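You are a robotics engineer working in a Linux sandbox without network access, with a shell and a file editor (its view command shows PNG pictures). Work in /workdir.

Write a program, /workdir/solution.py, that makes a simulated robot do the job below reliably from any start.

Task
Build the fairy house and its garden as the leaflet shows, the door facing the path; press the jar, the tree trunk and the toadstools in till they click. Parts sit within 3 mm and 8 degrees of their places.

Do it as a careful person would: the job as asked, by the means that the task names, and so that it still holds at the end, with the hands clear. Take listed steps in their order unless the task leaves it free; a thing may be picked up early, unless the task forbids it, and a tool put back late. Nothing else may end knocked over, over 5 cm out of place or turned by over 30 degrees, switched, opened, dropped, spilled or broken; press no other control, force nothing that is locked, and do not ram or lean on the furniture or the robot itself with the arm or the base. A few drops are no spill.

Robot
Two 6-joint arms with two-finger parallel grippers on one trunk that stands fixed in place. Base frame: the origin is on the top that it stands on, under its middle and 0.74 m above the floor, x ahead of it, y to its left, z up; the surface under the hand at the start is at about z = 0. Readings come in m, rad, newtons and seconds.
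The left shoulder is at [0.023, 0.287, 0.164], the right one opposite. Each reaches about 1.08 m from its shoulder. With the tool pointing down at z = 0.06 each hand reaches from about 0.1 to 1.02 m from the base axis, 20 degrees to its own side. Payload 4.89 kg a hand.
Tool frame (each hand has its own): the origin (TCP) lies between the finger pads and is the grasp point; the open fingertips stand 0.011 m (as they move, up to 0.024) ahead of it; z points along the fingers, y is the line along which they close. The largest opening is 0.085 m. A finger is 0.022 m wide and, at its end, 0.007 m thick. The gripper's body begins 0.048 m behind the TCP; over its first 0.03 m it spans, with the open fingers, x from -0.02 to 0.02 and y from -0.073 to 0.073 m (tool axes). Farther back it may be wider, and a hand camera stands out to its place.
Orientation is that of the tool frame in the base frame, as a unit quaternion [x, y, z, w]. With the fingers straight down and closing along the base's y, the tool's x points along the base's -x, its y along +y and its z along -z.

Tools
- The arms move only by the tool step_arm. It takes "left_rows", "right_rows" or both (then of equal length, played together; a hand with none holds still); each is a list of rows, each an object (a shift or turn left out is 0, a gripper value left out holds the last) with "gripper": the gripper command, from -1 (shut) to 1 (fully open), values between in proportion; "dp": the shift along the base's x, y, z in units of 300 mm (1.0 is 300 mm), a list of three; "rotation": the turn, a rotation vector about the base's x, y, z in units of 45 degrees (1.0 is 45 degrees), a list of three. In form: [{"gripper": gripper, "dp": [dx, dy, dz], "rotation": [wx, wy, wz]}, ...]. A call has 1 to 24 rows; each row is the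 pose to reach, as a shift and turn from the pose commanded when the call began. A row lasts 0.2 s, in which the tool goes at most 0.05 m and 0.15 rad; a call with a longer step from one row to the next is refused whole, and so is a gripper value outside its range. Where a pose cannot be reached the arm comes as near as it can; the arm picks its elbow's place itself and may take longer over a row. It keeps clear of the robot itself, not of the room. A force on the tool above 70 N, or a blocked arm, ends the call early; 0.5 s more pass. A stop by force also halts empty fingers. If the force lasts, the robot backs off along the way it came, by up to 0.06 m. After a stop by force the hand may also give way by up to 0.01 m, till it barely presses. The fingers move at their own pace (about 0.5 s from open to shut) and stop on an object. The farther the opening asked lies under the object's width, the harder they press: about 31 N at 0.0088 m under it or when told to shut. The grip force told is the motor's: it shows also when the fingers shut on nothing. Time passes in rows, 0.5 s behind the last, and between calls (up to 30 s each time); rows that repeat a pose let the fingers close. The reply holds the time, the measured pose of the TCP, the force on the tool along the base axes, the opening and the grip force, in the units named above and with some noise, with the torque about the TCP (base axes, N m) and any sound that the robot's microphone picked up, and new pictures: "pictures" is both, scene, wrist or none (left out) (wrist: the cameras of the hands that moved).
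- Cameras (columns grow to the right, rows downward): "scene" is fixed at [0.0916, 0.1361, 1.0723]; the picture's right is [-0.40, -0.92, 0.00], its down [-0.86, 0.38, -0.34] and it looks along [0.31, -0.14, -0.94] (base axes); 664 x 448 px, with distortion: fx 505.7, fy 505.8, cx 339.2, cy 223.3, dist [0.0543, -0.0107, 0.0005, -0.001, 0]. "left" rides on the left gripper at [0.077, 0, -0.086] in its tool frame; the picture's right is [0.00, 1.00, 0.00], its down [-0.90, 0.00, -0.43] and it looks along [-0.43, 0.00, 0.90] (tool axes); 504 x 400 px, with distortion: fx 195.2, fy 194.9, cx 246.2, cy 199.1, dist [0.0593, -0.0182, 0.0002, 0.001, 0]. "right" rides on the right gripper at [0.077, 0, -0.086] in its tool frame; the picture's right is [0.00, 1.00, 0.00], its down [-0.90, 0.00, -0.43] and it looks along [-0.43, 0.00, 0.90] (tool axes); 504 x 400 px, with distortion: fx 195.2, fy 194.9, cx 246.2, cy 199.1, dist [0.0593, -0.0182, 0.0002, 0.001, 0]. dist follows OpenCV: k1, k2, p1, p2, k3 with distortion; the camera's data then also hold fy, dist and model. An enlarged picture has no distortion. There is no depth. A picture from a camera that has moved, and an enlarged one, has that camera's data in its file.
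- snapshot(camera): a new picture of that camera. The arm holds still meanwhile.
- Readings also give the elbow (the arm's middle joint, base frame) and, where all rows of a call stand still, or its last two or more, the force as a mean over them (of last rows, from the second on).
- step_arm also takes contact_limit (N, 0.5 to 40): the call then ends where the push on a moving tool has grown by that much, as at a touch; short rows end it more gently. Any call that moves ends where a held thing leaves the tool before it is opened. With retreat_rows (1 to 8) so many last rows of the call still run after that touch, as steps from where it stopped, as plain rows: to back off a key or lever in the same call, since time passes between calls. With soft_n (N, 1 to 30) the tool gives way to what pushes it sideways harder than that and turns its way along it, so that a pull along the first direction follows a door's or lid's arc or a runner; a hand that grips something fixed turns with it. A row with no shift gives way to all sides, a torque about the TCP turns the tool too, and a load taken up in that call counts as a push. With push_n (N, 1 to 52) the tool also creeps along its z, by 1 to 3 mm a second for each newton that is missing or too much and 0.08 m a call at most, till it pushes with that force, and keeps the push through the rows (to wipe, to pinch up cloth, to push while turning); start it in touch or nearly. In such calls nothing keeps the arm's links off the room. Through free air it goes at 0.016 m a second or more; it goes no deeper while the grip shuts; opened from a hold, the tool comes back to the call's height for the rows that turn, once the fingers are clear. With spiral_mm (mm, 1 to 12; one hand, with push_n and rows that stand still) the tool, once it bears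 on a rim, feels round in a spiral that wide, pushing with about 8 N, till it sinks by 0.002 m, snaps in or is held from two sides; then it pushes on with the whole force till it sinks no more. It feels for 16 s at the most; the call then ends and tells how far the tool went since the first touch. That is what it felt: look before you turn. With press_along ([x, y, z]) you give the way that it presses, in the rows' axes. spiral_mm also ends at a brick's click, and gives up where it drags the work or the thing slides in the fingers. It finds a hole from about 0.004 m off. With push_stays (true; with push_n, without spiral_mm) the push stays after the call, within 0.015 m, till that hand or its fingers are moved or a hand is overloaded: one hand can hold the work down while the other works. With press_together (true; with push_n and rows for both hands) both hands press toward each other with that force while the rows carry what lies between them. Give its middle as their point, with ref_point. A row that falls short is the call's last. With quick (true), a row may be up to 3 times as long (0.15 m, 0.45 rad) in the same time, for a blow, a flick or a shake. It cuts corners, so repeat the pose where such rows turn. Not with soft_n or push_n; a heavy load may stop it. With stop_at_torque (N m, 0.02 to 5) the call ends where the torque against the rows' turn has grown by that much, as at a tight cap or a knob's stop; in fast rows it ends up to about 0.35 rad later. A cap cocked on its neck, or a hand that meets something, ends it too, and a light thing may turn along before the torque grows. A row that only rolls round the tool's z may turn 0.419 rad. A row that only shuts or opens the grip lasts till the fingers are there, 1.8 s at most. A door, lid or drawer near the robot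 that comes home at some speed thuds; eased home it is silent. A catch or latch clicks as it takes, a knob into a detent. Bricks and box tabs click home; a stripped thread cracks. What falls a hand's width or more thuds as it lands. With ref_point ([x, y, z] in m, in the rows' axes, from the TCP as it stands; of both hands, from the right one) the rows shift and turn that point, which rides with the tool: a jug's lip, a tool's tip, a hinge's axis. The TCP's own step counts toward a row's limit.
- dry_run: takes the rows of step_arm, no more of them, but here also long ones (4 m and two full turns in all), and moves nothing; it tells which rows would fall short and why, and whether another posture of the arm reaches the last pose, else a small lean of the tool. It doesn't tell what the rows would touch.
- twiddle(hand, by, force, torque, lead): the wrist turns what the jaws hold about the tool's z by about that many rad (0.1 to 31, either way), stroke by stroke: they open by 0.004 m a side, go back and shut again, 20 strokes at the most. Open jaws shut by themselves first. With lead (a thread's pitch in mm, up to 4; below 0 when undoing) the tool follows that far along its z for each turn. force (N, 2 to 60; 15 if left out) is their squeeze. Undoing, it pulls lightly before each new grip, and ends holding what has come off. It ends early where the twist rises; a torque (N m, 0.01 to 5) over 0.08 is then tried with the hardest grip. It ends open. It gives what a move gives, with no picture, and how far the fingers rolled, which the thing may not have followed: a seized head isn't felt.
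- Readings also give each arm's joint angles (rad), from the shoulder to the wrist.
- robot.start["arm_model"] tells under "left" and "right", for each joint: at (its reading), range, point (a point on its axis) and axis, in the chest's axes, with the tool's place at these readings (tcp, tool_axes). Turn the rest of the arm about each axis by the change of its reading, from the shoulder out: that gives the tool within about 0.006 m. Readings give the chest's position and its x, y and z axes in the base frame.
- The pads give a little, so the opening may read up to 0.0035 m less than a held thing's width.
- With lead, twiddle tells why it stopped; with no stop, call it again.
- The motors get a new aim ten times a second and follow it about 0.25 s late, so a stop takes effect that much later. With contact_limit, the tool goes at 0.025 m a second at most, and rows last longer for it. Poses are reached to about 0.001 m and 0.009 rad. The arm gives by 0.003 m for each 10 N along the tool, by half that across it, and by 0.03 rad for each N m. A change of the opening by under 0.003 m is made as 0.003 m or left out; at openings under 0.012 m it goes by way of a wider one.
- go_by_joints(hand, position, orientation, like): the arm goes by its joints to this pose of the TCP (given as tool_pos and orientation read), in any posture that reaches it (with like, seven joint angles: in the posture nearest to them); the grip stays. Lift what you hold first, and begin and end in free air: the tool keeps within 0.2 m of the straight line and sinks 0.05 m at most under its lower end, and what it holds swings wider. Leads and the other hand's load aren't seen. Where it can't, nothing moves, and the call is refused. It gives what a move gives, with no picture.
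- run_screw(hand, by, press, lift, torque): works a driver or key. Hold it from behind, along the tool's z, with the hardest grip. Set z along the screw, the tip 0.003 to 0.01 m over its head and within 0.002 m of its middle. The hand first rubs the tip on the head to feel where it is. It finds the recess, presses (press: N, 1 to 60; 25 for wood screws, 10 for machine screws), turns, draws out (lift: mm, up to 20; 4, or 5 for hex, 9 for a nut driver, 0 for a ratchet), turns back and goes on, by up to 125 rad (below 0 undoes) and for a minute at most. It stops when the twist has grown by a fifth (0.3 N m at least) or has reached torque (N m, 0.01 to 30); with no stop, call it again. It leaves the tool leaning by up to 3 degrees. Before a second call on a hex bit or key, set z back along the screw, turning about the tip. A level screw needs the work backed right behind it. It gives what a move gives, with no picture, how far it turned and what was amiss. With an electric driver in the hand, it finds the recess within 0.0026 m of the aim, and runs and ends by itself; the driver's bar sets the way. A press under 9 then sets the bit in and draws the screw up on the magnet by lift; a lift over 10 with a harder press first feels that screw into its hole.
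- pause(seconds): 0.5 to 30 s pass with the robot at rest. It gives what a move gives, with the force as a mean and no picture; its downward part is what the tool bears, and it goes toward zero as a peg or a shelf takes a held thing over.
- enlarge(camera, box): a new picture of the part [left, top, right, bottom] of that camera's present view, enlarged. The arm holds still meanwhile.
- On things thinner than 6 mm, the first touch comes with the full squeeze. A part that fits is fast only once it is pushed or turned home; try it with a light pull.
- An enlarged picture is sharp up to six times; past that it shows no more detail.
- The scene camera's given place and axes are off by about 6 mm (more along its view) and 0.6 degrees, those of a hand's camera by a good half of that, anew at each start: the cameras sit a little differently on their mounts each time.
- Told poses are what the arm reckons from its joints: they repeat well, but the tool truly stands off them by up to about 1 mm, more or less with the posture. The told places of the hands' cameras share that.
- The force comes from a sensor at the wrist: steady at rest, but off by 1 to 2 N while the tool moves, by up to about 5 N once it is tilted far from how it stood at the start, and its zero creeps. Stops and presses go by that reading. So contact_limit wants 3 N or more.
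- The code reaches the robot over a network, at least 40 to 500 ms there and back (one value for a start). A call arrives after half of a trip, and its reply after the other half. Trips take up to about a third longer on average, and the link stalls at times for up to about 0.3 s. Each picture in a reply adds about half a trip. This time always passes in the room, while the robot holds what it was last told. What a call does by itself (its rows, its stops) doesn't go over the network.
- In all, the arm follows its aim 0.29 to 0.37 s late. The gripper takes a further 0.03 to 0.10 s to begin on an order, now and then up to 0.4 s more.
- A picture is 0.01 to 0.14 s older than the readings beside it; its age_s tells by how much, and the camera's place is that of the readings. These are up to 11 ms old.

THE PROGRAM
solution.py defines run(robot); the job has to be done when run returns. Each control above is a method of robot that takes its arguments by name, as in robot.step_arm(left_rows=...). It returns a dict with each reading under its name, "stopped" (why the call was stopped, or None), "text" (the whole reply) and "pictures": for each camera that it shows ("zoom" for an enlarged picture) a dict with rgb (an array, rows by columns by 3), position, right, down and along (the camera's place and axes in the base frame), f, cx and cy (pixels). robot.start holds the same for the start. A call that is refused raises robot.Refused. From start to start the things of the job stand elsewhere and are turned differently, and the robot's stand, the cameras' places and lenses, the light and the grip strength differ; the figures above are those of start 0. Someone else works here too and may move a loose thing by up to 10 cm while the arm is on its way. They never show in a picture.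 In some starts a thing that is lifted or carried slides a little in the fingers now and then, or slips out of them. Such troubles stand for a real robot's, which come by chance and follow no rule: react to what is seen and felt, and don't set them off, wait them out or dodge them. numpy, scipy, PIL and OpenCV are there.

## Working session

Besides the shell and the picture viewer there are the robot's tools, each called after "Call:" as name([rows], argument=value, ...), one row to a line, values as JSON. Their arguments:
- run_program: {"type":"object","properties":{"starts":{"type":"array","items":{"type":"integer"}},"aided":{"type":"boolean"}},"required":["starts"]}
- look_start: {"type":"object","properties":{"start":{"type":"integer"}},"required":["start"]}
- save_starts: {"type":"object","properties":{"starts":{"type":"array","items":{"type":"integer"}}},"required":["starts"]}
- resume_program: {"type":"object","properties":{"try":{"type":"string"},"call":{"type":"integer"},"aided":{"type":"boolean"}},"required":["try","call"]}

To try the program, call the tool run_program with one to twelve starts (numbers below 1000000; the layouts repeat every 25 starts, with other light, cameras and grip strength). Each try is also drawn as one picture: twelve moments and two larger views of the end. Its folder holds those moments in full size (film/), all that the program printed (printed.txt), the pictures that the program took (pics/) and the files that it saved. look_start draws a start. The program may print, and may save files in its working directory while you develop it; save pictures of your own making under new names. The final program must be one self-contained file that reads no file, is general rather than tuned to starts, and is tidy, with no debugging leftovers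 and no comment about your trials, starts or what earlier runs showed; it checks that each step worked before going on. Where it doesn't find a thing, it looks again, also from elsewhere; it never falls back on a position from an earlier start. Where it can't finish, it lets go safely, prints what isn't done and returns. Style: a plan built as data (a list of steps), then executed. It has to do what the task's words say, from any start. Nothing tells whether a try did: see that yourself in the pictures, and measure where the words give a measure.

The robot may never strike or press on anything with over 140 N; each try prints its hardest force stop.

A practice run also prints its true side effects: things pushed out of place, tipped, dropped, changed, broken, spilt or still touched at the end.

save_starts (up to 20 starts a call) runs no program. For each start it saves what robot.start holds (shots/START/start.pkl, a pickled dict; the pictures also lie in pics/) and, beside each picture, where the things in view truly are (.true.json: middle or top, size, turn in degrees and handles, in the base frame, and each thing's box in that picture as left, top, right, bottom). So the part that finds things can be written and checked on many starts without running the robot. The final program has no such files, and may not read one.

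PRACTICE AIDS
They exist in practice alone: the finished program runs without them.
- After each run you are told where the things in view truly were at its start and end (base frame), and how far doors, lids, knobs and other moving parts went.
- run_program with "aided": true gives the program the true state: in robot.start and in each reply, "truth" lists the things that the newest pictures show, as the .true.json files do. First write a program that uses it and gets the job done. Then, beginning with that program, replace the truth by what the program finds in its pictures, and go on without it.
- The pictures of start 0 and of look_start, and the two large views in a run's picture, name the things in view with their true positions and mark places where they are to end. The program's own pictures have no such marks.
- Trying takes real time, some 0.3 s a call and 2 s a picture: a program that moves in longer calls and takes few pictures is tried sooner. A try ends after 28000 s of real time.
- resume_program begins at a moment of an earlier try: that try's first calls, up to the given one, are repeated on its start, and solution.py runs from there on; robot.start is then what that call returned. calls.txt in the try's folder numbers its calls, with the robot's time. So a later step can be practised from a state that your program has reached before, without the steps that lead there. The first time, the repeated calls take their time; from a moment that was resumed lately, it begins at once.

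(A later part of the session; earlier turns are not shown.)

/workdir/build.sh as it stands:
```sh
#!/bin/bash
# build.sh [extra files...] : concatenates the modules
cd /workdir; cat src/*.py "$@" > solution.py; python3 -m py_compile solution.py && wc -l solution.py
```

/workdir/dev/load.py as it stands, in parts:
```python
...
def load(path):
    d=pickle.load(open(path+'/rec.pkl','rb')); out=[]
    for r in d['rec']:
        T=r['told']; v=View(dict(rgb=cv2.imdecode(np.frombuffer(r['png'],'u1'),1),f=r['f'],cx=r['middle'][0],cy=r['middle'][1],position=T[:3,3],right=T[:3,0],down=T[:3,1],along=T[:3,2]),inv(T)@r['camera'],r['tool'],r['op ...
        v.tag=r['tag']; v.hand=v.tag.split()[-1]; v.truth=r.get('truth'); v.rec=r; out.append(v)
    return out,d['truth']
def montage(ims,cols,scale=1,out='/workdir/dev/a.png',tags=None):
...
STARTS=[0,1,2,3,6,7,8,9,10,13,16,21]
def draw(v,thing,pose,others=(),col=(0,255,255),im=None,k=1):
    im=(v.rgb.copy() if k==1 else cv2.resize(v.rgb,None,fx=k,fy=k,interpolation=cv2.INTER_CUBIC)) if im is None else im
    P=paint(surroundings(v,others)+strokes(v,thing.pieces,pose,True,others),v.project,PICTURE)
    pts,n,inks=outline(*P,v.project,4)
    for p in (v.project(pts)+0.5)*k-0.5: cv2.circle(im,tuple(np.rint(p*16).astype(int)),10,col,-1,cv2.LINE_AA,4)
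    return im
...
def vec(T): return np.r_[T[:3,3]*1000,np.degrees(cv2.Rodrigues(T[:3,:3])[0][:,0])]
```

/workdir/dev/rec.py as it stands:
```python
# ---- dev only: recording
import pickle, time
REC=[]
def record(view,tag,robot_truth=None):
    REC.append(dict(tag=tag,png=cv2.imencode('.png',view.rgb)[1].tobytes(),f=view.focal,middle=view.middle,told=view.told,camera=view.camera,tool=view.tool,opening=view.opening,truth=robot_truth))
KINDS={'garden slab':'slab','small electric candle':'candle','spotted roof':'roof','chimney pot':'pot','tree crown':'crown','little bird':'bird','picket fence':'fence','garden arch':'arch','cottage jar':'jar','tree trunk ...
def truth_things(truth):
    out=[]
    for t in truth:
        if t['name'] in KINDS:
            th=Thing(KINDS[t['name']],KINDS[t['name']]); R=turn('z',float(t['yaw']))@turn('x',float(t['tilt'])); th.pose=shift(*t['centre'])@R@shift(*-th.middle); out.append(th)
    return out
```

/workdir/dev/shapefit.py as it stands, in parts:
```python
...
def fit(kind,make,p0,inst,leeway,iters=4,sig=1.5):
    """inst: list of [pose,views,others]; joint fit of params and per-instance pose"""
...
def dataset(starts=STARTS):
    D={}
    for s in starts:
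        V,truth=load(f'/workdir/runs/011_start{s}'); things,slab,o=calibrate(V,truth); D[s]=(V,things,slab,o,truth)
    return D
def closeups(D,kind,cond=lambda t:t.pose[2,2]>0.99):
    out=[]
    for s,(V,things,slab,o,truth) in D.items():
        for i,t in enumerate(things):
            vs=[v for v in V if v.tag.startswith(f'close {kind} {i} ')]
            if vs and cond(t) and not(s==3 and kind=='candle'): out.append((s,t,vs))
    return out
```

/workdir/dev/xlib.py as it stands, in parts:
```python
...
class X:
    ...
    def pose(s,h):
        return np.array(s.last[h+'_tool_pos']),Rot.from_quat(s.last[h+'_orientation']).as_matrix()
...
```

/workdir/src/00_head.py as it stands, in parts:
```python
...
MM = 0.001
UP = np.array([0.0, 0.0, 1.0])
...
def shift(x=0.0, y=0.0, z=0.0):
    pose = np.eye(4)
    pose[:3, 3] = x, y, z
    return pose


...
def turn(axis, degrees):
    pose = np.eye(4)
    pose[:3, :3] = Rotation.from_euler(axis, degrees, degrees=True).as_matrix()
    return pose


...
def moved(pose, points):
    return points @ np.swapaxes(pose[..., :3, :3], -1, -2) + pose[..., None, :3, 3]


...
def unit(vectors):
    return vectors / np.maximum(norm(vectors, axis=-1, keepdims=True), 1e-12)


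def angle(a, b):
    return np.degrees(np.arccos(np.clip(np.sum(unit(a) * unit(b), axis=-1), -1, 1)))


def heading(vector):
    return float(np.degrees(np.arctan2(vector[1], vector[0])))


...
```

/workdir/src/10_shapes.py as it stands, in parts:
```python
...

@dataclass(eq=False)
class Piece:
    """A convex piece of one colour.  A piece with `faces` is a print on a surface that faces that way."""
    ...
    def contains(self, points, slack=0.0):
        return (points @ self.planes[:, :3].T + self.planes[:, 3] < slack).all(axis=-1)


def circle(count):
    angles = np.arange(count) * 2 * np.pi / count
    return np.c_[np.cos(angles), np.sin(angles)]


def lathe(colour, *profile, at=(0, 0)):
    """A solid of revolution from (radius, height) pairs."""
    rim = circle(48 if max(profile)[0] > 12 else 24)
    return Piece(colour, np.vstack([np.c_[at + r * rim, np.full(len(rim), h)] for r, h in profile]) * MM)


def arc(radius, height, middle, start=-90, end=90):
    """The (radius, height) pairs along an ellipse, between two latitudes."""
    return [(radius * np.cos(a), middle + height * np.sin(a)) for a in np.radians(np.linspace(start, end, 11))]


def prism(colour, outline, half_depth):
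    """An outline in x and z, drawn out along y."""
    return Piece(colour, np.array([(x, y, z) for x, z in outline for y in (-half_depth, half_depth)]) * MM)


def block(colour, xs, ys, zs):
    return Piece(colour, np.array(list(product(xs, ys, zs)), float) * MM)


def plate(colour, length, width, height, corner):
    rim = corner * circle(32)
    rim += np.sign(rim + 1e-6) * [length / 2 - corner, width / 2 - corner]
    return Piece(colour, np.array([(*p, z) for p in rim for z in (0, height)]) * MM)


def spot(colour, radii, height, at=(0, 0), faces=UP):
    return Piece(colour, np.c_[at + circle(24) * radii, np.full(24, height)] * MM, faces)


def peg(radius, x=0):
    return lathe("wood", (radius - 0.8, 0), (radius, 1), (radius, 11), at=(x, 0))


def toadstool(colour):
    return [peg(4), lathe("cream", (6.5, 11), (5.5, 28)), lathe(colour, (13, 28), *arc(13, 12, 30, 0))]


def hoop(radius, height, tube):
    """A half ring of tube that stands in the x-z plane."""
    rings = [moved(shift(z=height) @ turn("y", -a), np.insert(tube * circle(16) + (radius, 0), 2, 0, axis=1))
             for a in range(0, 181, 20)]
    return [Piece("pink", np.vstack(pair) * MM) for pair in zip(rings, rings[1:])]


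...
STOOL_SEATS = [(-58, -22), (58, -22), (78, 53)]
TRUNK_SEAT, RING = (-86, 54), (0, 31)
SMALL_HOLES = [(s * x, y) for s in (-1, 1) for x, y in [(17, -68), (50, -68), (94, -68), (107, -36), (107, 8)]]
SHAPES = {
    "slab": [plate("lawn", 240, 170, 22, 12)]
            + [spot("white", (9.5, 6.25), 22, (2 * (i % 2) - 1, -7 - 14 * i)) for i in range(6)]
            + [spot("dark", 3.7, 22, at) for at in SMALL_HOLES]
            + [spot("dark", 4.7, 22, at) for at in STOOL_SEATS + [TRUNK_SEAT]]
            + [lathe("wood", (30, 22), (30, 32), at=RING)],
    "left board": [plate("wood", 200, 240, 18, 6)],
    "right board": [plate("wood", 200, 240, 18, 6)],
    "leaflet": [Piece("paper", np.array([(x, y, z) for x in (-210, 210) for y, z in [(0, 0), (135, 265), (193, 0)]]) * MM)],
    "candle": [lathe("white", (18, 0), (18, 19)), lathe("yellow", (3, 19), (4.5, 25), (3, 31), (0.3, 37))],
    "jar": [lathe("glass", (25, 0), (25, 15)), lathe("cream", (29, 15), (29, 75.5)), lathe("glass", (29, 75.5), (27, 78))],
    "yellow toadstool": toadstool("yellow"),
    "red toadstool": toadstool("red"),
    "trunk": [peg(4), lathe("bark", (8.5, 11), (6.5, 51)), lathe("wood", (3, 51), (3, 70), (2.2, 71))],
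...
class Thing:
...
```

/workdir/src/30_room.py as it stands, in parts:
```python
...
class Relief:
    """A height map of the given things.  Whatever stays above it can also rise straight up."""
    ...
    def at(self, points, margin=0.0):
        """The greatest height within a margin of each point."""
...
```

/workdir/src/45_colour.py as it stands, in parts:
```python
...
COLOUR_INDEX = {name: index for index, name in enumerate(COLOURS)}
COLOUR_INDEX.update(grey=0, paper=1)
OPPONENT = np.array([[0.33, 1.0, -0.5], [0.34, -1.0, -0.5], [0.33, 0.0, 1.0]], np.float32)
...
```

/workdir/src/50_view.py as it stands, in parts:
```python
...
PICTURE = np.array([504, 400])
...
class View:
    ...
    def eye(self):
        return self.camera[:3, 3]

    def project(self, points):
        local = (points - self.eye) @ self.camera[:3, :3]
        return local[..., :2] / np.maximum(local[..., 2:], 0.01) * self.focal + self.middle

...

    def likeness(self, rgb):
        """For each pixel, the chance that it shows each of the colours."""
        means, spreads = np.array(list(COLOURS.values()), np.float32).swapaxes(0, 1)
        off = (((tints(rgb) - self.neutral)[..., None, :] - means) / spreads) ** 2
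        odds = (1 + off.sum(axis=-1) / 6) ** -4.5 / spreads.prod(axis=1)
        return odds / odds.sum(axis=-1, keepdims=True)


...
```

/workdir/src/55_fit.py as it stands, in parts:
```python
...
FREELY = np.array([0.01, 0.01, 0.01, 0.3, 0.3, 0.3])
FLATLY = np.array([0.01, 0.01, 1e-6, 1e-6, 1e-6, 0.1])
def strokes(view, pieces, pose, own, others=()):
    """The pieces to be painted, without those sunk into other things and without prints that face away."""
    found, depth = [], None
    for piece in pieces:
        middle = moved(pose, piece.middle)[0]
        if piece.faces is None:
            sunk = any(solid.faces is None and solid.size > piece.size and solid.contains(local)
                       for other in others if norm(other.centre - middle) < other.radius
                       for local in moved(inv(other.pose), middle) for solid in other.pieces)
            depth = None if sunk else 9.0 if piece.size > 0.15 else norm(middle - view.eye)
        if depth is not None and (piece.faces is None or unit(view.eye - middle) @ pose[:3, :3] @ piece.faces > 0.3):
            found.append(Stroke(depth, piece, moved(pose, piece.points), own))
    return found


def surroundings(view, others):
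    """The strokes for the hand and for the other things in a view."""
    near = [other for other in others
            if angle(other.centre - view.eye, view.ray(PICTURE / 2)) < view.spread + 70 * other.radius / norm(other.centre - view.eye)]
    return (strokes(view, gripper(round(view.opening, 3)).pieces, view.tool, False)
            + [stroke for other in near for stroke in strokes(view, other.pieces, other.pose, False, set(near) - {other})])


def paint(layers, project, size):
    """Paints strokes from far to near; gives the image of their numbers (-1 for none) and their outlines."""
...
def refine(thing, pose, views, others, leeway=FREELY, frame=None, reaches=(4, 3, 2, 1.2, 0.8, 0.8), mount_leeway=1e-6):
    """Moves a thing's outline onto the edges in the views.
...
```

```bash
cd /workdir && python3 - <<'E'
p='src/10_shapes.py'; s=open(p).read()
s=s.replace('RING = (-86, 54), (0, 31)','RING = (-86, 54), (0, 30)').replace('22, 12)]','22, 12.7)]').replace('(9.5, 6.25), 22,','(9.35, 6.1), 22.5,').replace('spot("dark", 3.7, 22, at)','spot("dark", 3.5, 22, at)').replace('4.7, 22, at','4.5, 22, at')
s=s.replace('[lathe("wood", (30, 22), (30, 32), at=RING)]','[lathe("wood", (28.8, 22), (28.8, 32), at=RING), spot("dark", 25.5, 32, RING), spot("wood", 21.5, 32, RING)]')
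open(p,'w').write(s)
E
./build.sh dev/rec.py; cd dev; cat > s2.py <<'E'
from shapefit import *
D=dataset()
FIX=np.array([0.01,0.01,1e-6,1e-6,1e-6,0.2]); FIXR=np.array([0.01,0.01,1e-6,1e-6,1e-6,1e-6]); LOOSE=np.array([0.01,0.01,1e-6,0.03,0.03,0.2])
board=Thing('b','left board')
def inst(kind,cond=lambda t:t.pose[2,2]>0.99):
    out=[]
    for s,t,vs in closeups(D,kind,cond):
        z=min([0,0.007,0.018],key=lambda z:abs(z-t.pose[2,3])); p=t.pose.copy(); p[2,3]=z
        out.append([p,vs,[Thing('b','left board',shift(*p[:2,3],0))] if z==0.007 else []])
    return out
R={}
def go(kind,make,p0,lw,**k):
    I=inst(kind)[:14]; fit(kind,make,p0,I,lw,**k); th=Thing(kind,kind); R[kind]=[draw(v,th,i[0],i[2],k=2)[100:700,200:800] for i in I[:1] for v in i[1]]
go('candle',lambda r,h,r1,h1,r2,h2,r3,h3,top:[lathe("white",(r,0),(r,h)),lathe("yellow",(r1,19),(r2,h2),(r3,h3),(0.3,top))],dict(r=18,h=19,r1=3,h1=19,r2=4.5,h2=25,r3=3,h3=31,top=37),FIXR)
go('crown',lambda r,hh,lat,hole:[lathe("leaf",*arc(r,19/np.sin(np.radians(lat*10)),19,-lat*10,lat*10)),spot("dark",hole,hh)],dict(r=21,hh=38,lat=6,hole=3.7),FIXR)
go('roof',lambda r0,r1,r2,r3,r4,r5,r6,rs,top,hole:[lathe("red",(r0,0),(r1,5),(r2,10),(r3,16),(r4,22),(r5,27),(r6,31),(8,33)),lathe("grey",(rs,31),(rs,top)),spot("dark",hole,top)],dict(r0=43,r1=42.5,r2=41,r3=37.5,r4=32,r5=24.5,r6=14,rs=10.5,top=50,hole=3.7),FIXR)
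go('trunk',lambda a,b,h,p,top:[peg(4),lathe("bark",(a,11),(b,h)),lathe("wood",(p,h),(p,top-1),(p-0.8,top))],dict(a=8.5,b=6.5,h=51,p=3,top=71),LOOSE)
go('pot',lambda a,b,h,c,top,i:[peg(3),lathe("clay",(a,11),(b,h)),lathe("clay",(c,h),(c,top)),spot("dark",i,top)],dict(a=7.5,b=7,h=26,c=8,top=30,i=5.5),LOOSE)
go('bird',lambda r,rz,h,r2,h2,y2,tw,ty,tz,tt,by,bz:[peg(3),lathe("blue",*arc(r,rz,h,-60)),lathe("blue",*arc(r2,r2,h2),at=(0,y2)),Piece('blue',np.array([(x,y,z+d) for x in(-tw,tw) for y,z in((5,19),(ty,tz)) for d in(-tt,tt)])*MM),Piece('yellow',np.array([(0,by,bz),(1.8,-5,bz),(-1.8,-5,bz),(0,-5,bz+1.8),(0,-5,bz-1.8)])*MM)],dict(r=8,rz=8,h=18,r2=5.5,h2=28.5,y2=0,tw=3,ty=14,tz=22,tt=1.3,by=-9.5,bz=28.5),LOOSE)
go('fence',lambda w,sh,top,d,pitch,L,rd,h1,h2,rh:[peg(3,-22),peg(3,22)]+[prism("white",[(x-w,11),(x+w,11),(x+w,sh),(x,top),(x-w,sh)],d) for x in np.arange(-2,3)*pitch]+[block("white",(-L,L),(-rd,rd),(h-rh,h+rh)) for h in(h1,h2)],dict(w=3.5,sh=40,top=44,d=3.2,pitch=11,L=29,rd=2,h1=18.5,h2=32.5,rh=2),LOOSE)
go('arch',lambda R,h,t:[peg(3,-17),peg(3,17)]+hoop(R,h,t)+[lathe("pink",(t,11),(t,h),at=(x,0)) for x in(-R,R)],dict(R=17,h=48,t=4.25),LOOSE)
montage(sum(R.values(),[]),6,0.45)
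E
time python3 s2.py
```

```text
800 solution.py
candle med res 0.154 r=17.82(0.03) h=18.10(0.10) r1=3.03(0.09) h1=19.00(1.50) r2=4.23(0.07) h2=23.20(0.45) r3=3.17(0.20) h3=30.51(0.72) top=38.23(0.33)
crown med res 0.314 r=21.48(0.04) hh=37.53(0.14) lat=5.60(0.06) hole=3.39(0.06)
roof med res 0.170 r0=43.19(0.02) r1=42.17(0.04) r2=39.68(0.05) r3=35.95(0.07) r4=31.86(0.17) r5=24.50(1.50) r6=14.00(1.50) rs=10.54(0.04) top=49.83(0.11) hole=3.31(0.07)
trunk med res 0.099 a=8.56(0.05) b=6.50(0.06) h=51.33(0.21) p=3.07(0.06) top=71.00(1.50)
pot med res 0.093 a=7.52(0.05) b=6.67(0.36) h=26.11(0.51) c=8.04(0.04) top=30.29(0.09) i=5.46(0.04)
bird med res 0.192 r=8.08(0.06) rz=8.99(0.58) h=18.82(0.19) r2=5.47(0.13) h2=29.47(0.34) y2=-1.04(0.15) tw=2.96(0.14) ty=13.42(0.15) tz=22.61(0.25) tt=0.69(0.32) by=-11.08(0.50) bz=29.36(0.24)
fence med res 0.129 w=3.64(0.03) sh=39.03(0.15) top=44.00(0.18) d=3.12(0.03) pitch=11.04(0.02) L=29.07(0.06) rd=1.94(0.08) h1=19.84(0.16) h2=32.96(0.14) rh=2.06(0.18)
arch med res 0.160 R=17.02(0.04) h=47.69(0.09) t=4.32(0.02)
real	0m41.406s
user	0m39.095s
sys	0m2.033s
```

View /workdir/dev/a.png

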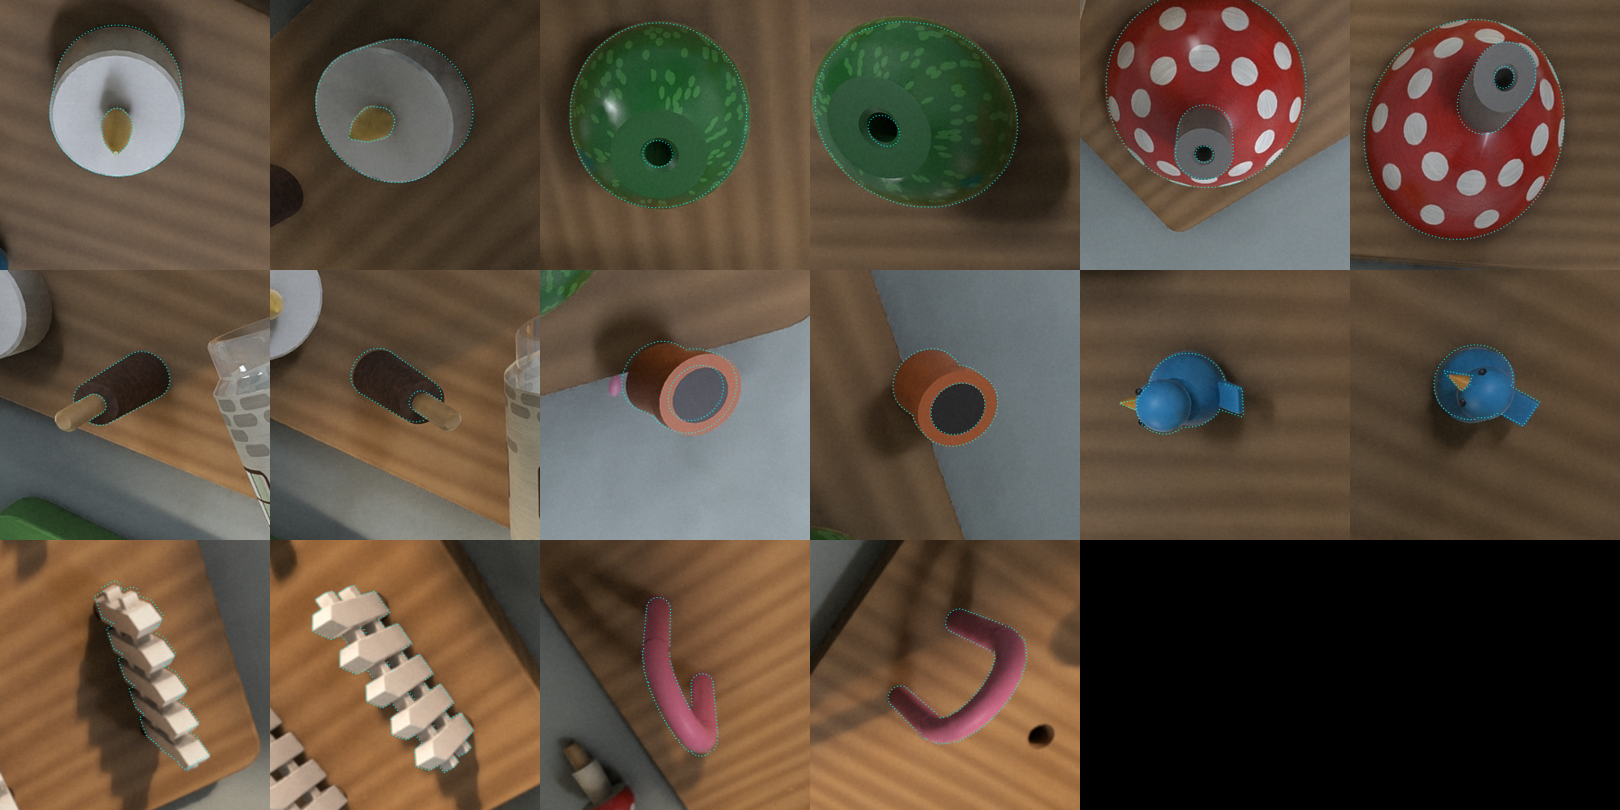

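```bash
cd /workdir && python3 - <<'E'
p='src/10_shapes.py'; s=open(p).read()
s=s.replace('return lathe("wood", (radius - 0.8, 0)','return lathe("peg", (radius - 0.8, 0)')
a=s.index('    "candle":'); b=s.index('@dataclass(eq=False)\nclass Thing')
s=s[:a]+'''    "candle": [lathe("white", (17.9, 0), (17.9, 17.5), (17, 19)),
               lathe("yellow", (3, 19), (4.3, 23.5), (3.2, 30.5), (0.3, 37.5))],
    "jar": [lathe("glass", (25, 0), (25, 15)), lathe("cream", (29, 15), (29, 75.5)), lathe("glass", (29, 75.5), (27, 78))],
    "yellow toadstool": toadstool("yellow"),
    "red toadstool": toadstool("red"),
    "trunk": [peg(4), lathe("bark", (8.5, 11), (6.5, 51)), lathe("peg", (3, 51), (3, 70), (2.2, 71))],
    "crown": [lathe("leaf", *arc(21.4, 22.9, 19, -56, 56)), spot("dark", 3.4, 38), spot("dark", 3.4, 0, faces=-UP)],
    "bird": [peg(3), lathe("blue", *arc(8, 9, 18.8, -60)), lathe("blue", *arc(5.5, 5.5, 29), at=(0, -1)),
             solid("blue", [(x, y, z + d) for x in (-3, 3) for y, z in ((5, 19), (13.4, 22.6)) for d in (-1, 1)]),
             solid("yellow", [(0, -11, 29)] + [(x, -5, 29 + z) for x, z in 1.8 * circle(4)])],
    "roof": [lathe("red", (43.1, 0), (42.2, 5), (39.7, 10), (36, 16), (31, 22), (24, 27), (14, 31), (8, 33)),
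             lathe("grey", (10.5, 31), (10.5, 50)), spot("dark", 3.4, 50)],
    "pot": [peg(3), lathe("clay", (7.5, 11), (6.8, 26)), lathe("clay", (8, 26), (8, 30)), spot("grey", 5.5, 30)],
    "fence": [peg(3, -22), peg(3, 22)] + [picket(x) for x in range(-22, 23, 11)]
             + [solid("white", product((-29, 29), (-2, 2), (h - 2, h + 2))) for h in (19.8, 33)],
    "arch": [peg(3, -17), peg(3, 17)] + hoop(17, 47.7, 4.3)
            + [lathe("pink", (4.3, 11), (4.3, 47.7), at=(x, 0)) for x in (-17, 17)],
}


'''+s[b:]
a=s.index('def prism('); b=s.index('def plate(')
s=s[:a]+'''def solid(colour, corners):
    return Piece(colour, np.array(list(corners), float) * MM)


def picket(x):
    outline = [(-3.6, 11), (3.6, 11), (3.6, 39), (0, 44), (-3.6, 39)]
    return solid("white", [(x + across, y, z) for across, z in outline for y in (-3.15, 3.15)])


'''+s[b:]
s=s.replace('return Piece(colour, np.array([(*p, z) for p in rim for z in (0, height)]) * MM)','return solid(colour, [(*p, z) for p in rim for z in (0, height)])')
s=s.replace('[Piece("paper", np.array([(x, y, z) for x in (-210, 210) for y, z in [(0, 0), (135, 265), (193, 0)]]) * MM)]','[solid("paper", [(x, y, z) for x in (-210, 210) for y, z in ((0, 0), (135, 265), (140, 263), (5, 0))])]')
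open(p,'w').write(s)
p='src/45_colour.py'; s=open(p).read()
s=s.replace('update(grey=0, paper=1)','update(grey=0, paper=1, peg=3)'); open(p,'w').write(s)
p='src/55_fit.py'; s=open(p).read()
s=s.replace('any(solid.faces is None and solid.size > piece.size and solid.contains(local)','any(host.faces is None and host.size > piece.size and host.contains(local)').replace('for solid in other.pieces','for host in other.pieces'); open(p,'w').write(s)
E
cat > src/60_search.py <<'E'
# ---------------------------------------------------------------- searching pictures for a thing

Match = namedtuple("Match", "score pose")
SUPPORTS = ("slab", "left board", "right board", "leaflet")
PEG_LENGTH = 0.011

# The tilts in which a thing may be found, each with the turns about its own axis that look different.
ROUND = (0,)
ATTITUDES = {
    "slab": {0: range(0, 360, 6)},
    "left board": {0: range(0, 180, 6)},
    "right board": {0: range(0, 180, 6)},
    "leaflet": {0: range(-120, -59, 5)},
    "candle": dict.fromkeys((0, 25, 90, 135), ROUND),
    "jar": dict.fromkeys((0, 72, 90, 108, 180), ROUND),
    "yellow toadstool": dict.fromkeys((0, 25, 50, 73, 95, 115, 138, 160, 180), ROUND),
    "red toadstool": dict.fromkeys((0, 25, 50, 73, 95, 115, 138, 160, 180), ROUND),
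    "trunk": dict.fromkeys((0, 70, 90, 110), ROUND),
    "crown": dict.fromkeys((0, 30, 60, 90), ROUND),
    "bird": {0: range(0, 360, 30), 60: (-90, 90), 88: (-120, -60, 0, 60, 120), 112: (-120, -60, 0, 60, 120), 145: (-90, 90)},
    "roof": dict.fromkeys((0, 15, 120, 150, 180), ROUND),
    "pot": dict.fromkeys((0, 30, 60, 88, 120, 180), ROUND),
    "fence": {0: range(0, 180, 12), 65: (0,), 90: (0, 90), 115: (0,), 180: range(0, 180, 15)},
    "arch": {0: range(0, 180, 12), 72: (0,), 90: (0, 90), 108: (0,)},
}


@lru_cache(maxsize=None)
def attitudes(kind):
    found = []
    for tilt, rolls in ATTITUDES[kind].items():
        count = max(1, round((30 if kind in ("fence", "arch", "trunk") else 18) * np.sin(np.radians(tilt))))
        found += [turn("z", 360 * k / count) @ turn("x", tilt) @ turn("z", roll) for k in range(count) for roll in rolls]
    return found


def edge_field(channels):
    """The way and the strength of an image's edges, as the two parts of the doubled angle."""
    across, down = (cv2.Sobel(channels, cv2.CV_32F, *order, scale=1 / 8).reshape(*channels.shape[:2], -1)
                    for order in ((1, 0), (0, 1)))
    return np.dstack([np.sum(across ** 2 - down ** 2, -1), np.sum(2 * across * down, -1)]), np.sum(across ** 2 + down ** 2, -1)


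class Chart:
    """A view redrawn on a level grid round a point, as evidence of each colour and of edges."""

    def __init__(self, view, centre, cell, half, others):
        self.view, self.centre, self.cell = view, centre, cell
        steps = np.arange(-half, half + 1) * cell
        grid = centre + np.stack([*np.meshgrid(steps, steps), np.zeros((len(steps),) * 2)], -1)
        pixels = view.project(grid).astype(np.float32)
        blur = max(0.6, 0.4 * cell * view.focal / norm(centre - view.eye))
        rgb = cv2.remap(cv2.GaussianBlur(view.rgb.astype(np.float32), (0, 0), blur), pixels, None, cv2.INTER_LINEAR,
                        borderMode=cv2.BORDER_REPLICATE)
        layers, numbers, _ = paint(surroundings(view, others), view.project, PICTURE)
        known = np.array([stroke.piece.colour for stroke in layers] + ["none"])
        known = known[cv2.remap(numbers, pixels, None, cv2.INTER_NEAREST, borderValue=-1)]
        self.seen = ((pixels > 1) & (pixels < PICTURE - 2)).all(axis=-1) & (known != "hand")
        self.colours = view.likeness(rgb, self.seen)
        for name, index in COLOUR_INDEX.items():
            if name not in ("wood", "peg", "lawn", "paper"):
                self.colours[..., index] *= cv2.dilate((known == name).astype(np.uint8), None) == 0
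        self.colours[~self.seen] = self.colours[self.seen].mean(axis=0) if self.seen.any() else 0
        ways, power = edge_field(np.log(rgb + 15) @ OPPONENT)
        inside = cv2.erode(self.seen.astype(np.uint8), None)
        self.edges = cv2.GaussianBlur(ways * (inside / (power + 0.045 ** 2))[..., None], (0, 0), 0.6)

    def response(self, layers, half):
        """How well the strokes fit (about 1 at best), for each level shift that the chart has room for."""
        def flatten(points):
            rays = points - self.view.eye
            hits = self.view.eye + rays * (self.centre[2] - self.view.eye[2]) / np.minimum(rays[:, 2:], -0.02)
            return (hits - self.centre)[:, :2] / self.cell + half

        layers, numbers, _ = paint(layers, flatten, (2 * half + 1,) * 2)
        inks = np.array([COLOUR_INDEX.get(stroke.piece.colour, -1) if stroke.own else -2 for stroke in layers] + [-1])[numbers]
        present = np.unique(inks[inks >= 0])
        total = np.zeros(np.subtract(self.seen.shape, 2 * half), np.float32)
        if len(present) == 0:
            return total
        masks = (inks[..., None] == present).astype(np.float32)
        shares = masks.sum(axis=(0, 1)) ** 0.7
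        for ink, mask, share in zip(present, np.moveaxis(masks, -1, 0).copy(), shares / shares.sum()):
            band = cv2.dilate(mask, None, iterations=3) - mask
            kernel = mask / mask.sum() - band / max(band.sum(), 1)
            total += 0.6 * share * cv2.matchTemplate(self.colours[..., ink], kernel, cv2.TM_CCORR)
        ways, power = edge_field(masks)
        return total + 0.6 * cv2.matchTemplate(self.edges, ways / max(power.sum(), 1), cv2.TM_CCORR)


def grain(thing):
    """The cell size for charting a thing, and how many cells its image may reach from its middle."""
    cell = float(np.clip(thing.radius / 22, 0.0009, 0.006))
    return cell, int(min(1.5 * thing.radius + 0.008, thing.radius + 0.03) / cell) + 3


def agreement(thing, pose, views, others):
    """How well the views bear out that a thing has this pose."""
    centre, (cell, half) = moved(pose, thing.middle)[0], grain(thing)
    scores, weights = [], []
    for view in views:
        chart = Chart(view, centre, cell, half, others)
        layers = surroundings(view, others) + strokes(view, thing.pieces, pose, True, others)
        scores.append(chart.response(layers, half)[0, 0])
        weights.append(chart.seen[half // 2:-half // 2, half // 2:-half // 2].mean())
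    return float(np.sum(scores) / max(np.sum(weights), 0.7))


def scan(thing, views, others, place, span, ground, count=3):
    """The best few rough poses of a thing that rests within `span` of a place."""
    cell, half = grain(thing)
    reach = int(span / cell)
    steps = np.arange(-reach, reach + 1) * cell
    offsets = np.stack([*np.meshgrid(steps, steps), np.zeros((len(steps),) * 2)], -1)
    floor = ground.at(place + offsets).round(3)
    levels = {0.0: cv2.dilate((floor == 0).astype(np.uint8), None, iterations=int(0.008 / cell)) > 0}
    levels.update({float(level): floor == level for level in np.float32([0.018, 0.022, 0.032])})
    levels = {level: allowed for level, allowed in levels.items() if allowed.any()}
    if not levels:
        return []
    centre = np.r_[place[:2], np.mean(list(levels)) + min(thing.middle[2], 0.03) * (thing.kind != "leaflet")]
    charts = [Chart(view, centre, cell, half + reach, others) for view in views]
    cover = sum(cv2.blur(chart.seen.astype(np.float32), (half, half))[half:-half, half:-half] for chart in charts)
    bodies = [piece for piece in thing.pieces if piece.colour != "peg" or piece.middle[2] > PEG_LENGTH]
    matches = []
    for attitude, (level, allowed) in product(attitudes(thing.kind), levels.items()):
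        middle, lowest = moved(attitude, thing.middle)[0], moved(attitude, thing.points)[:, 2].min()
        in_hole = level > 0 and attitude[2, 2] > 0.99 and len(bodies) < len(thing.pieces)
        pose = shift(*(centre - middle)[:2], level - lowest - PEG_LENGTH * in_hole) @ attitude
        scores = sum(chart.response(strokes(chart.view, bodies if in_hole else thing.pieces, pose, True), half)
                     for chart in charts) / np.maximum(cover, 0.7)
        best = np.unravel_index(np.where(allowed, scores, -1).argmax(), scores.shape)
        matches.append(Match(scores[best], shift(*offsets[best]) @ pose))
    return sorted(matches, key=lambda match: -match.score)[:count]


def pinpoint(thing, views, others, place, span, ground, count=3):
    """The best fitted pose of a thing near a place, and its score."""
    leeway = FLATLY if thing.kind in SUPPORTS else FREELY if len(views) > 1 else FREELY * (1, 1, 0.1, 1, 1, 1)
    reaches = (10, 8, 5, 3, 2, 1.2) if thing.kind in SUPPORTS else (3, 2.5, 1.8, 1.2, 0.8, 0.8)
    poses = [refine(thing, match.pose, views, others, leeway, reaches=reaches)[0]
             for match in scan(thing, views, others, place, span, ground, count)]
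    return max((Match(agreement(thing, pose, views, others), pose) for pose in poses),
               key=lambda match: match.score, default=Match(0.0, None))


E
python3 - <<'E'
p='/workdir/src/50_view.py'; s=open(p).read()
s=s.replace('def likeness(self, rgb):','def likeness(self, rgb, seen=None):'); open(p,'w').write(s)
E
./build.sh dev/rec.py; cd dev; cat > s3.py <<'E'
from shapefit import *
import time
np.set_printoptions(precision=3,suppress=True,linewidth=200)
D=dataset(); ims=[]; inst={'left board':[],'right board':[],'leaflet':[]}; OUT={}
for s,(V,things,slab,o,truth) in D.items():
    vs=[v for v in V if v.tag.split()[0] in('centre','cal','survey')]; t=time.time(); flat=Relief([])
    m=pinpoint(slab,vs[:1],[],np.array([0.38,0.06,0]),0.2,flat,1); r=[f'{m.score:.2f}',vec(inv(slab.pose)@m.pose)[[0,1,5]].round(1)]
    slab.pose=o['left'][0]; c=slab.centre; sup=[slab]
    for k,pl,sp in(('left board',c+[-0.05,0.27,0],0.12),('right board',c+[-0.05,-0.27,0],0.12),('leaflet',c+[0.2,0,0],0.1)):
        th=Thing(k,k); m=pinpoint(th,vs,sup,pl,sp,flat,1); th.pose=m.pose; r+=[k[:4],f'{m.score:.2f}',m.pose[:2,3],round(heading(m.pose[:3,0]))]
        inst[k].append([m.pose,vs,[]]); sup.append(th)
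    print(s,*r,round(time.time()-t,1)); OUT[s]=sup
    if s in(0,1,21):
        for v in (vs[0],vs[5],vs[-1]):
            im=None
            for th in sup: im=draw(v,th,th.pose,im=im)
            ims.append(im)
montage(ims,3,0.8)
for k in('left board','right board'): fit(k,lambda L,W,c:[plate('wood',L,W,18,c)],dict(L=200,W=240,c=6),inst[k][:5],FLATLY,3,sig=20)
E
time python3 s3.py
```

```text
947 solution.py
0 0.60 [0.4 1.2 0.1] left 0.69 [0.357 0.279] 96 righ 0.83 [ 0.352 -0.27 ] 88 leaf 0.84 [ 0.557 -0.086] -85 6.9
1 0.59 [0.6 0.4 0.1] left 0.81 [0.273 0.4  ] 86 righ 0.90 [ 0.265 -0.117] 90 leaf 0.53 [0.463 0.169] -92 7.3
2 0.57 [-0.2  0.7 -0. ] left 0.72 [0.316 0.267] 90 righ 0.68 [ 0.315 -0.266] 90 leaf 0.44 [ 0.441 -0.094] -90 7.8
3 0.62 [ 0.9 -0.  -0. ] left 0.89 [0.366 0.369] 93 righ 0.89 [ 0.358 -0.172] 86 leaf 0.60 [0.563 0.066] -90 7.7
6 0.57 [ 0.2  0.2 -0.4] left 0.86 [0.357 0.43 ] 90 righ 0.92 [ 0.365 -0.116] 90 leaf 0.56 [0.536 0.14 ] -86 6.6
7 0.55 [0.  1.  0.5] left 0.75 [0.352 0.397] 92 righ 0.96 [ 0.365 -0.116] 90 leaf 0.58 [0.543 0.144] -89 6.6
8 0.56 [-0.8  1.1 -0.1] left 0.77 [0.367 0.44 ] 82 righ 0.88 [ 0.366 -0.116] 90 leaf 0.50 [0.558 0.062] -89 5.7
9 0.61 [ 1.9 -0.5 -0.5] left 0.89 [0.315 0.214] 90 righ 0.98 [ 0.314 -0.317] 90 leaf 0.35 [0.45  0.031] -85 7.4
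10 0.63 [-0.4 -0.2 -0.1] left 0.76 [0.315 0.215] 90 righ 0.91 [ 0.315 -0.316] 90 leaf 0.51 [ 0.442 -0.149] -89 6.7
13 0.59 [ 0.   0.9 -0.3] left 0.76 [0.322 0.366] 90 righ 0.85 [ 0.364 -0.165] 90 leaf 0.80 [0.563 0.152] -91 5.8
16 0.32 [-1.3 -1.7 -0.6] left 0.85 [0.265 0.268] 90 righ 0.91 [ 0.266 -0.266] 90 leaf 0.40 [0.377 0.067] -95 6.7
21 0.58 [-0.4 -0.1  0.4] left 0.85 [0.365 0.312] 91 righ 0.85 [ 0.353 -0.22 ] 90 leaf 0.58 [0.514 0.017] -89 6.1
left board med res 0.607 L=199.03(0.13) W=239.97(0.07) c=6.12(0.48)
right board med res 0.454 L=199.45(0.08) W=239.74(0.07) c=6.77(0.46)
real	1m52.420s
user	1m48.757s
sys	0m2.487s
```

View /workdir/dev/a.png

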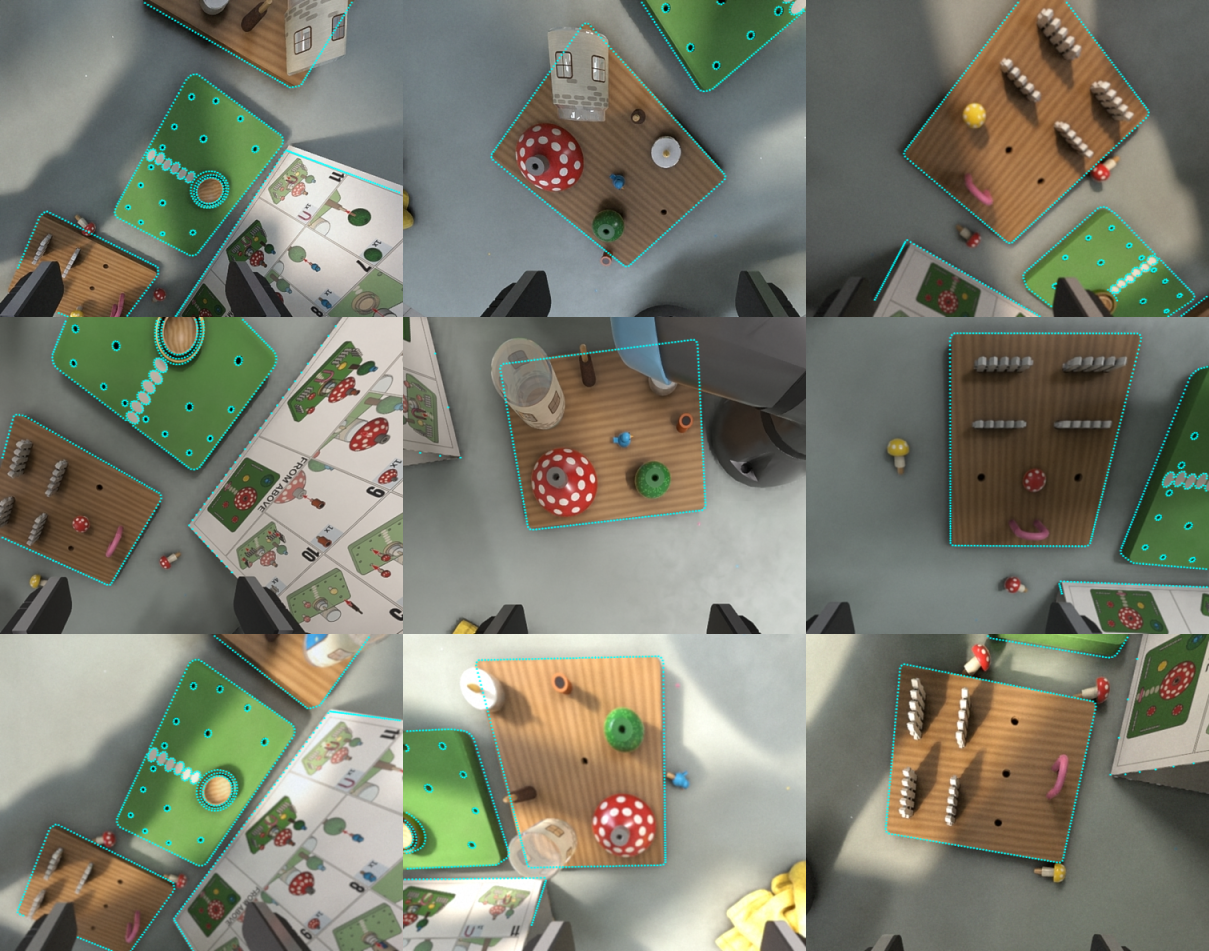

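```bash
cd /workdir/dev && cat > s4.py <<'E'
from shapefit import *
import time
from multiprocessing import Pool
cv2.setNumThreads(1)
def one(s):
    V,things,slab,o,truth=dataset([s])[s]
    vs=[v for v in V if v.tag.split()[0] in('centre','cal','survey')]; flat=Relief([])
    slab.pose=o['left'][0]; c=slab.centre; sup=[slab]
    for k,pl,sp in(('left board',c+[-0.05,0.27,0],0.12),('right board',c+[-0.05,-0.27,0],0.12),('leaflet',c+[0.2,0,0],0.1)):
        th=Thing(k,k); m=pinpoint(th,vs,sup,pl,sp,flat,1); th.pose=m.pose; sup.append(th)
    ground=Relief(sup); out=[]
    for i,t in enumerate(things):
        vs=[v for v in V if v.tag.startswith(f'close {t.kind} {i} ')]
        if not vs: continue
        best=None; t0=time.time()
        for k in ([t.kind] if 'toad' not in t.kind else ['red toadstool','yellow toadstool']):
            th=Thing(k,k); m=pinpoint(th,vs,sup,t.centre+[0.004,-0.003,0],0.02,ground)
            if best is None or m.score>best[0]: best=(m.score,k,m.pose)
        out.append((i,*best,t.pose,time.time()-t0))
    return s,[(x.kind,x.pose) for x in sup],out,{h:o[h][1] for h in o}
if __name__=='__main__':
    R=Pool(2).map(one,STARTS); pickle.dump(R,open('fits.pkl','wb'))
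E
cat > s5.py <<'E'
from load import *
import collections
R=pickle.load(open('fits.pkl','rb')); by=collections.defaultdict(list)
for s,sup,out,m in R:
    for i,sc,k,p,tp,dt in out:
        th=Thing(k,k,p); P=moved(p,th.points); c=moved(tp,th.middle)[0]
        tilt=angle(p[:3,2],UP); tt=angle(tp[:3,2],UP)
        e=(th.centre-c)*1000; dy=(heading(p[:3,0])-heading(tp[:3,0])+90)%180-90 if k in('fence','arch') else ((heading(p[:3,0])-heading(tp[:3,0])+180)%360-180 if k=='bird' and tt<10 else 0)
        by[k].append((s,sc,e,tilt-tt,dy,dt))
for k,L in by.items():
    E=np.array([l[2] for l in L]); print(f'{k:16s} n={len(L)} score min {min(l[1] for l in L):.2f} med {np.median([l[1] for l in L]):.2f} err med',np.median(E,0).round(1),'mad',np.median(np.abs(E-np.median(E,0)),0).round(1),'tilt',np.median([abs(l[3]) for l in L]).round(1),'t',np.mean([l[5] for l in L]).round(1),'| bad:',[(l[0],round(l[1],2),l[2].round(1).tolist(),round(l[3]),round(l[4])) for l in L if np.abs(l[2]).max()>2.2 or abs(l[3])>5 or abs(l[4])>5][:7])
E
time OMP_NUM_THREADS=1 python3 s4.py && python3 s5.py
```

```text
real	4m47.995s
user	9m3.130s
sys	0m1.004s
Traceback (most recent call last):
  File "/workdir/dev/s5.py", line 6, in <module>
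    th=Thing(k,k,p); P=moved(p,th.points); c=moved(tp,th.middle)[0]
                       ~~~~~^^^^^^^^^^^^^
  File "/workdir/solution.py", line 50, in moved
    return points @ np.swapaxes(pose[..., :3, :3], -1, -2) + pose[..., None, :3, 3]
                                ~~~~^^^^^^^^^^^^^
TypeError: 'NoneType' object is not subscriptable
```

```bash
cd /workdir/dev && sed -i 's/        th=Thing(k,k,p); P=/        if p is None: print("none",s,k); continue\n        th=Thing(k,k,p); P=/' s5.py && python3 s5.py
```

```text
none 9 jar
none 16 jar
candle           n=12 score min 0.59 med 0.72 err med [0.1 0.4 0.3] mad [0.3 0.4 0.2] tilt 0.2 t 1.0 | bad: []
roof             n=12 score min 0.55 med 0.60 err med [ 0.2  0.2 -0.2] mad [0.2 0.6 0.4] tilt 0.2 t 0.7 | bad: []
pot              n=12 score min 0.68 med 0.74 err med [0.2 0.3 0.2] mad [0.2 0.6 0.3] tilt 0.2 t 1.6 | bad: []
crown            n=12 score min 0.62 med 0.69 err med [-0.1  0.1  0.8] mad [0.3 0.5 0.2] tilt 84.8 t 1.0 | bad: [(0, 0.74, [0.2, 0.4, 0.9], 87, 0), (2, 0.78, [0.7, 0.8, 1.0], 84, 0), (3, 0.72, [0.7, -1.2, 0.6], 80, 0), (6, 0.68, [-0.2, -0.7, 1.0], 95, 0), (7, 0.7, [-0.9, 0.2, 1.3], 85, 0), (10, 0.63, [-0.4, 0.1, 0.7], 101, 0), (13, 0.69, [-0.4, -0.4, 0.6], 54, 0)]
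bird             n=12 score min 0.68 med 0.82 err med [0.2 0.2 0.4] mad [0.3 0.4 0.3] tilt 3.5 t 5.3 | bad: [(0, 0.87, [0.5, 0.7, 0.5], 6, -1)]
fence            n=47 score min 0.38 med 0.54 err med [ 0.4 -0.1  0.2] mad [0.3 0.3 0.4] tilt 0.2 t 2.2 | bad: []
arch             n=12 score min 0.67 med 0.81 err med [ 0.2 -0.1 -0.6] mad [0.2 0.5 0.3] tilt 0.2 t 2.2 | bad: []
jar              n=10 score min 0.33 med 0.59 err med [-1.2 -2.1  0.1] mad [3.9 2.6 1. ] tilt 0.6 t 0.9 | bad: [(0, 0.48, [9.1, -8.5, 1.5], 1, 0), (1, 0.54, [0.5, 0.2, -3.0], 0, 0), (2, 0.33, [-0.0, 0.8, -5.8], -174, 0), (3, 0.63, [-7.3, -10.1, 1.0], 1, 0), (6, 0.69, [-9.4, -6.3, -0.6], 0, 0), (7, 0.66, [-10.5, -4.8, 0.4], 0, 0), (8, 0.62, [-10.2, -4.1, 0.7], 1, 0)]
trunk            n=12 score min 0.55 med 0.61 err med [ 0.1  0.2 -0.6] mad [0.3 0.5 0.4] tilt 0.2 t 1.4 | bad: []
red toadstool    n=24 score min 0.46 med 0.69 err med [ 0.3 -0.1  0.2] mad [0.5 0.5 0.3] tilt 0.8 t 5.6 | bad: [(1, 0.73, [0.5, -0.2, 2.8], 4, 0)]
yellow toadstool n=12 score min 0.66 med 0.79 err med [ 0.3 -0.2  0.4] mad [0.9 0.5 0.7] tilt 1.2 t 4.8 | bad: [(3, 0.8, [2.4, -0.9, 0.4], 1, 0), (8, 0.74, [2.3, -0.8, -0.5], -3, 0)]
```

```bash
cd /workdir/dev && cat >> load.py <<'E'
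def fitted(starts=None):
    for s,sup,out,m in pickle.load(open('/workdir/dev/fits.pkl','rb')):
        if starts is not None and s not in starts: continue
        V,truth=load(f'/workdir/runs/011_start{s}')
        for v in V: v.camera=v.told@m[v.hand]
        parts=[]
        for i,sc,k,p,tp,dt in out:
            if p is None: continue
            th=Thing(k,k,p); th.views=[v for v in V if v.tag.startswith('close') and v.tag.split()[-2]==str(i)]; th.true=tp; parts.append(th)
        yield s,V,[Thing(k,k,p) for k,p in sup],parts
E
cat > s6.py <<'E'
from load import *
ims=[];L=[]
for s,V,sup,parts in fitted():
    for th in parts:
        if th.kind=='jar' and s in(0,1,3,6,7,13,21):
            p=th.pose
            if s in(1,21): p=th.true
            A,H=np.meshgrid(np.radians(np.arange(-270,90,0.6)),np.arange(84,-6,-0.5)*MM); N=np.stack([np.cos(A),np.sin(A),0*A],-1); P=moved(p,(N*0.029+H[...,None]*UP).reshape(-1,3)).reshape(N.shape); N=N@p[:3,:3].T
            best=np.zeros(A.shape); im=np.zeros(N.shape,'u1')
            for v in th.views:
                c=np.sum(unit(v.eye-P)*N,-1); r=cv2.remap(v.rgb,v.project(P).astype('f4'),None,1); m=c>np.maximum(best,0.1); im[m]=r[m]; best=np.maximum(best,c)
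            ims.append(im)
    if s in(0,2,9,10,16,3):
        for v in(V[0],[v for v in V if v.tag=='survey right'][0]): L.append(draw(v,sup[3],sup[3].pose))
montage(ims,3,0.85); montage(L,4,0.7,'b.png')
E
python3 s6.py
```

```text
(no output)
```

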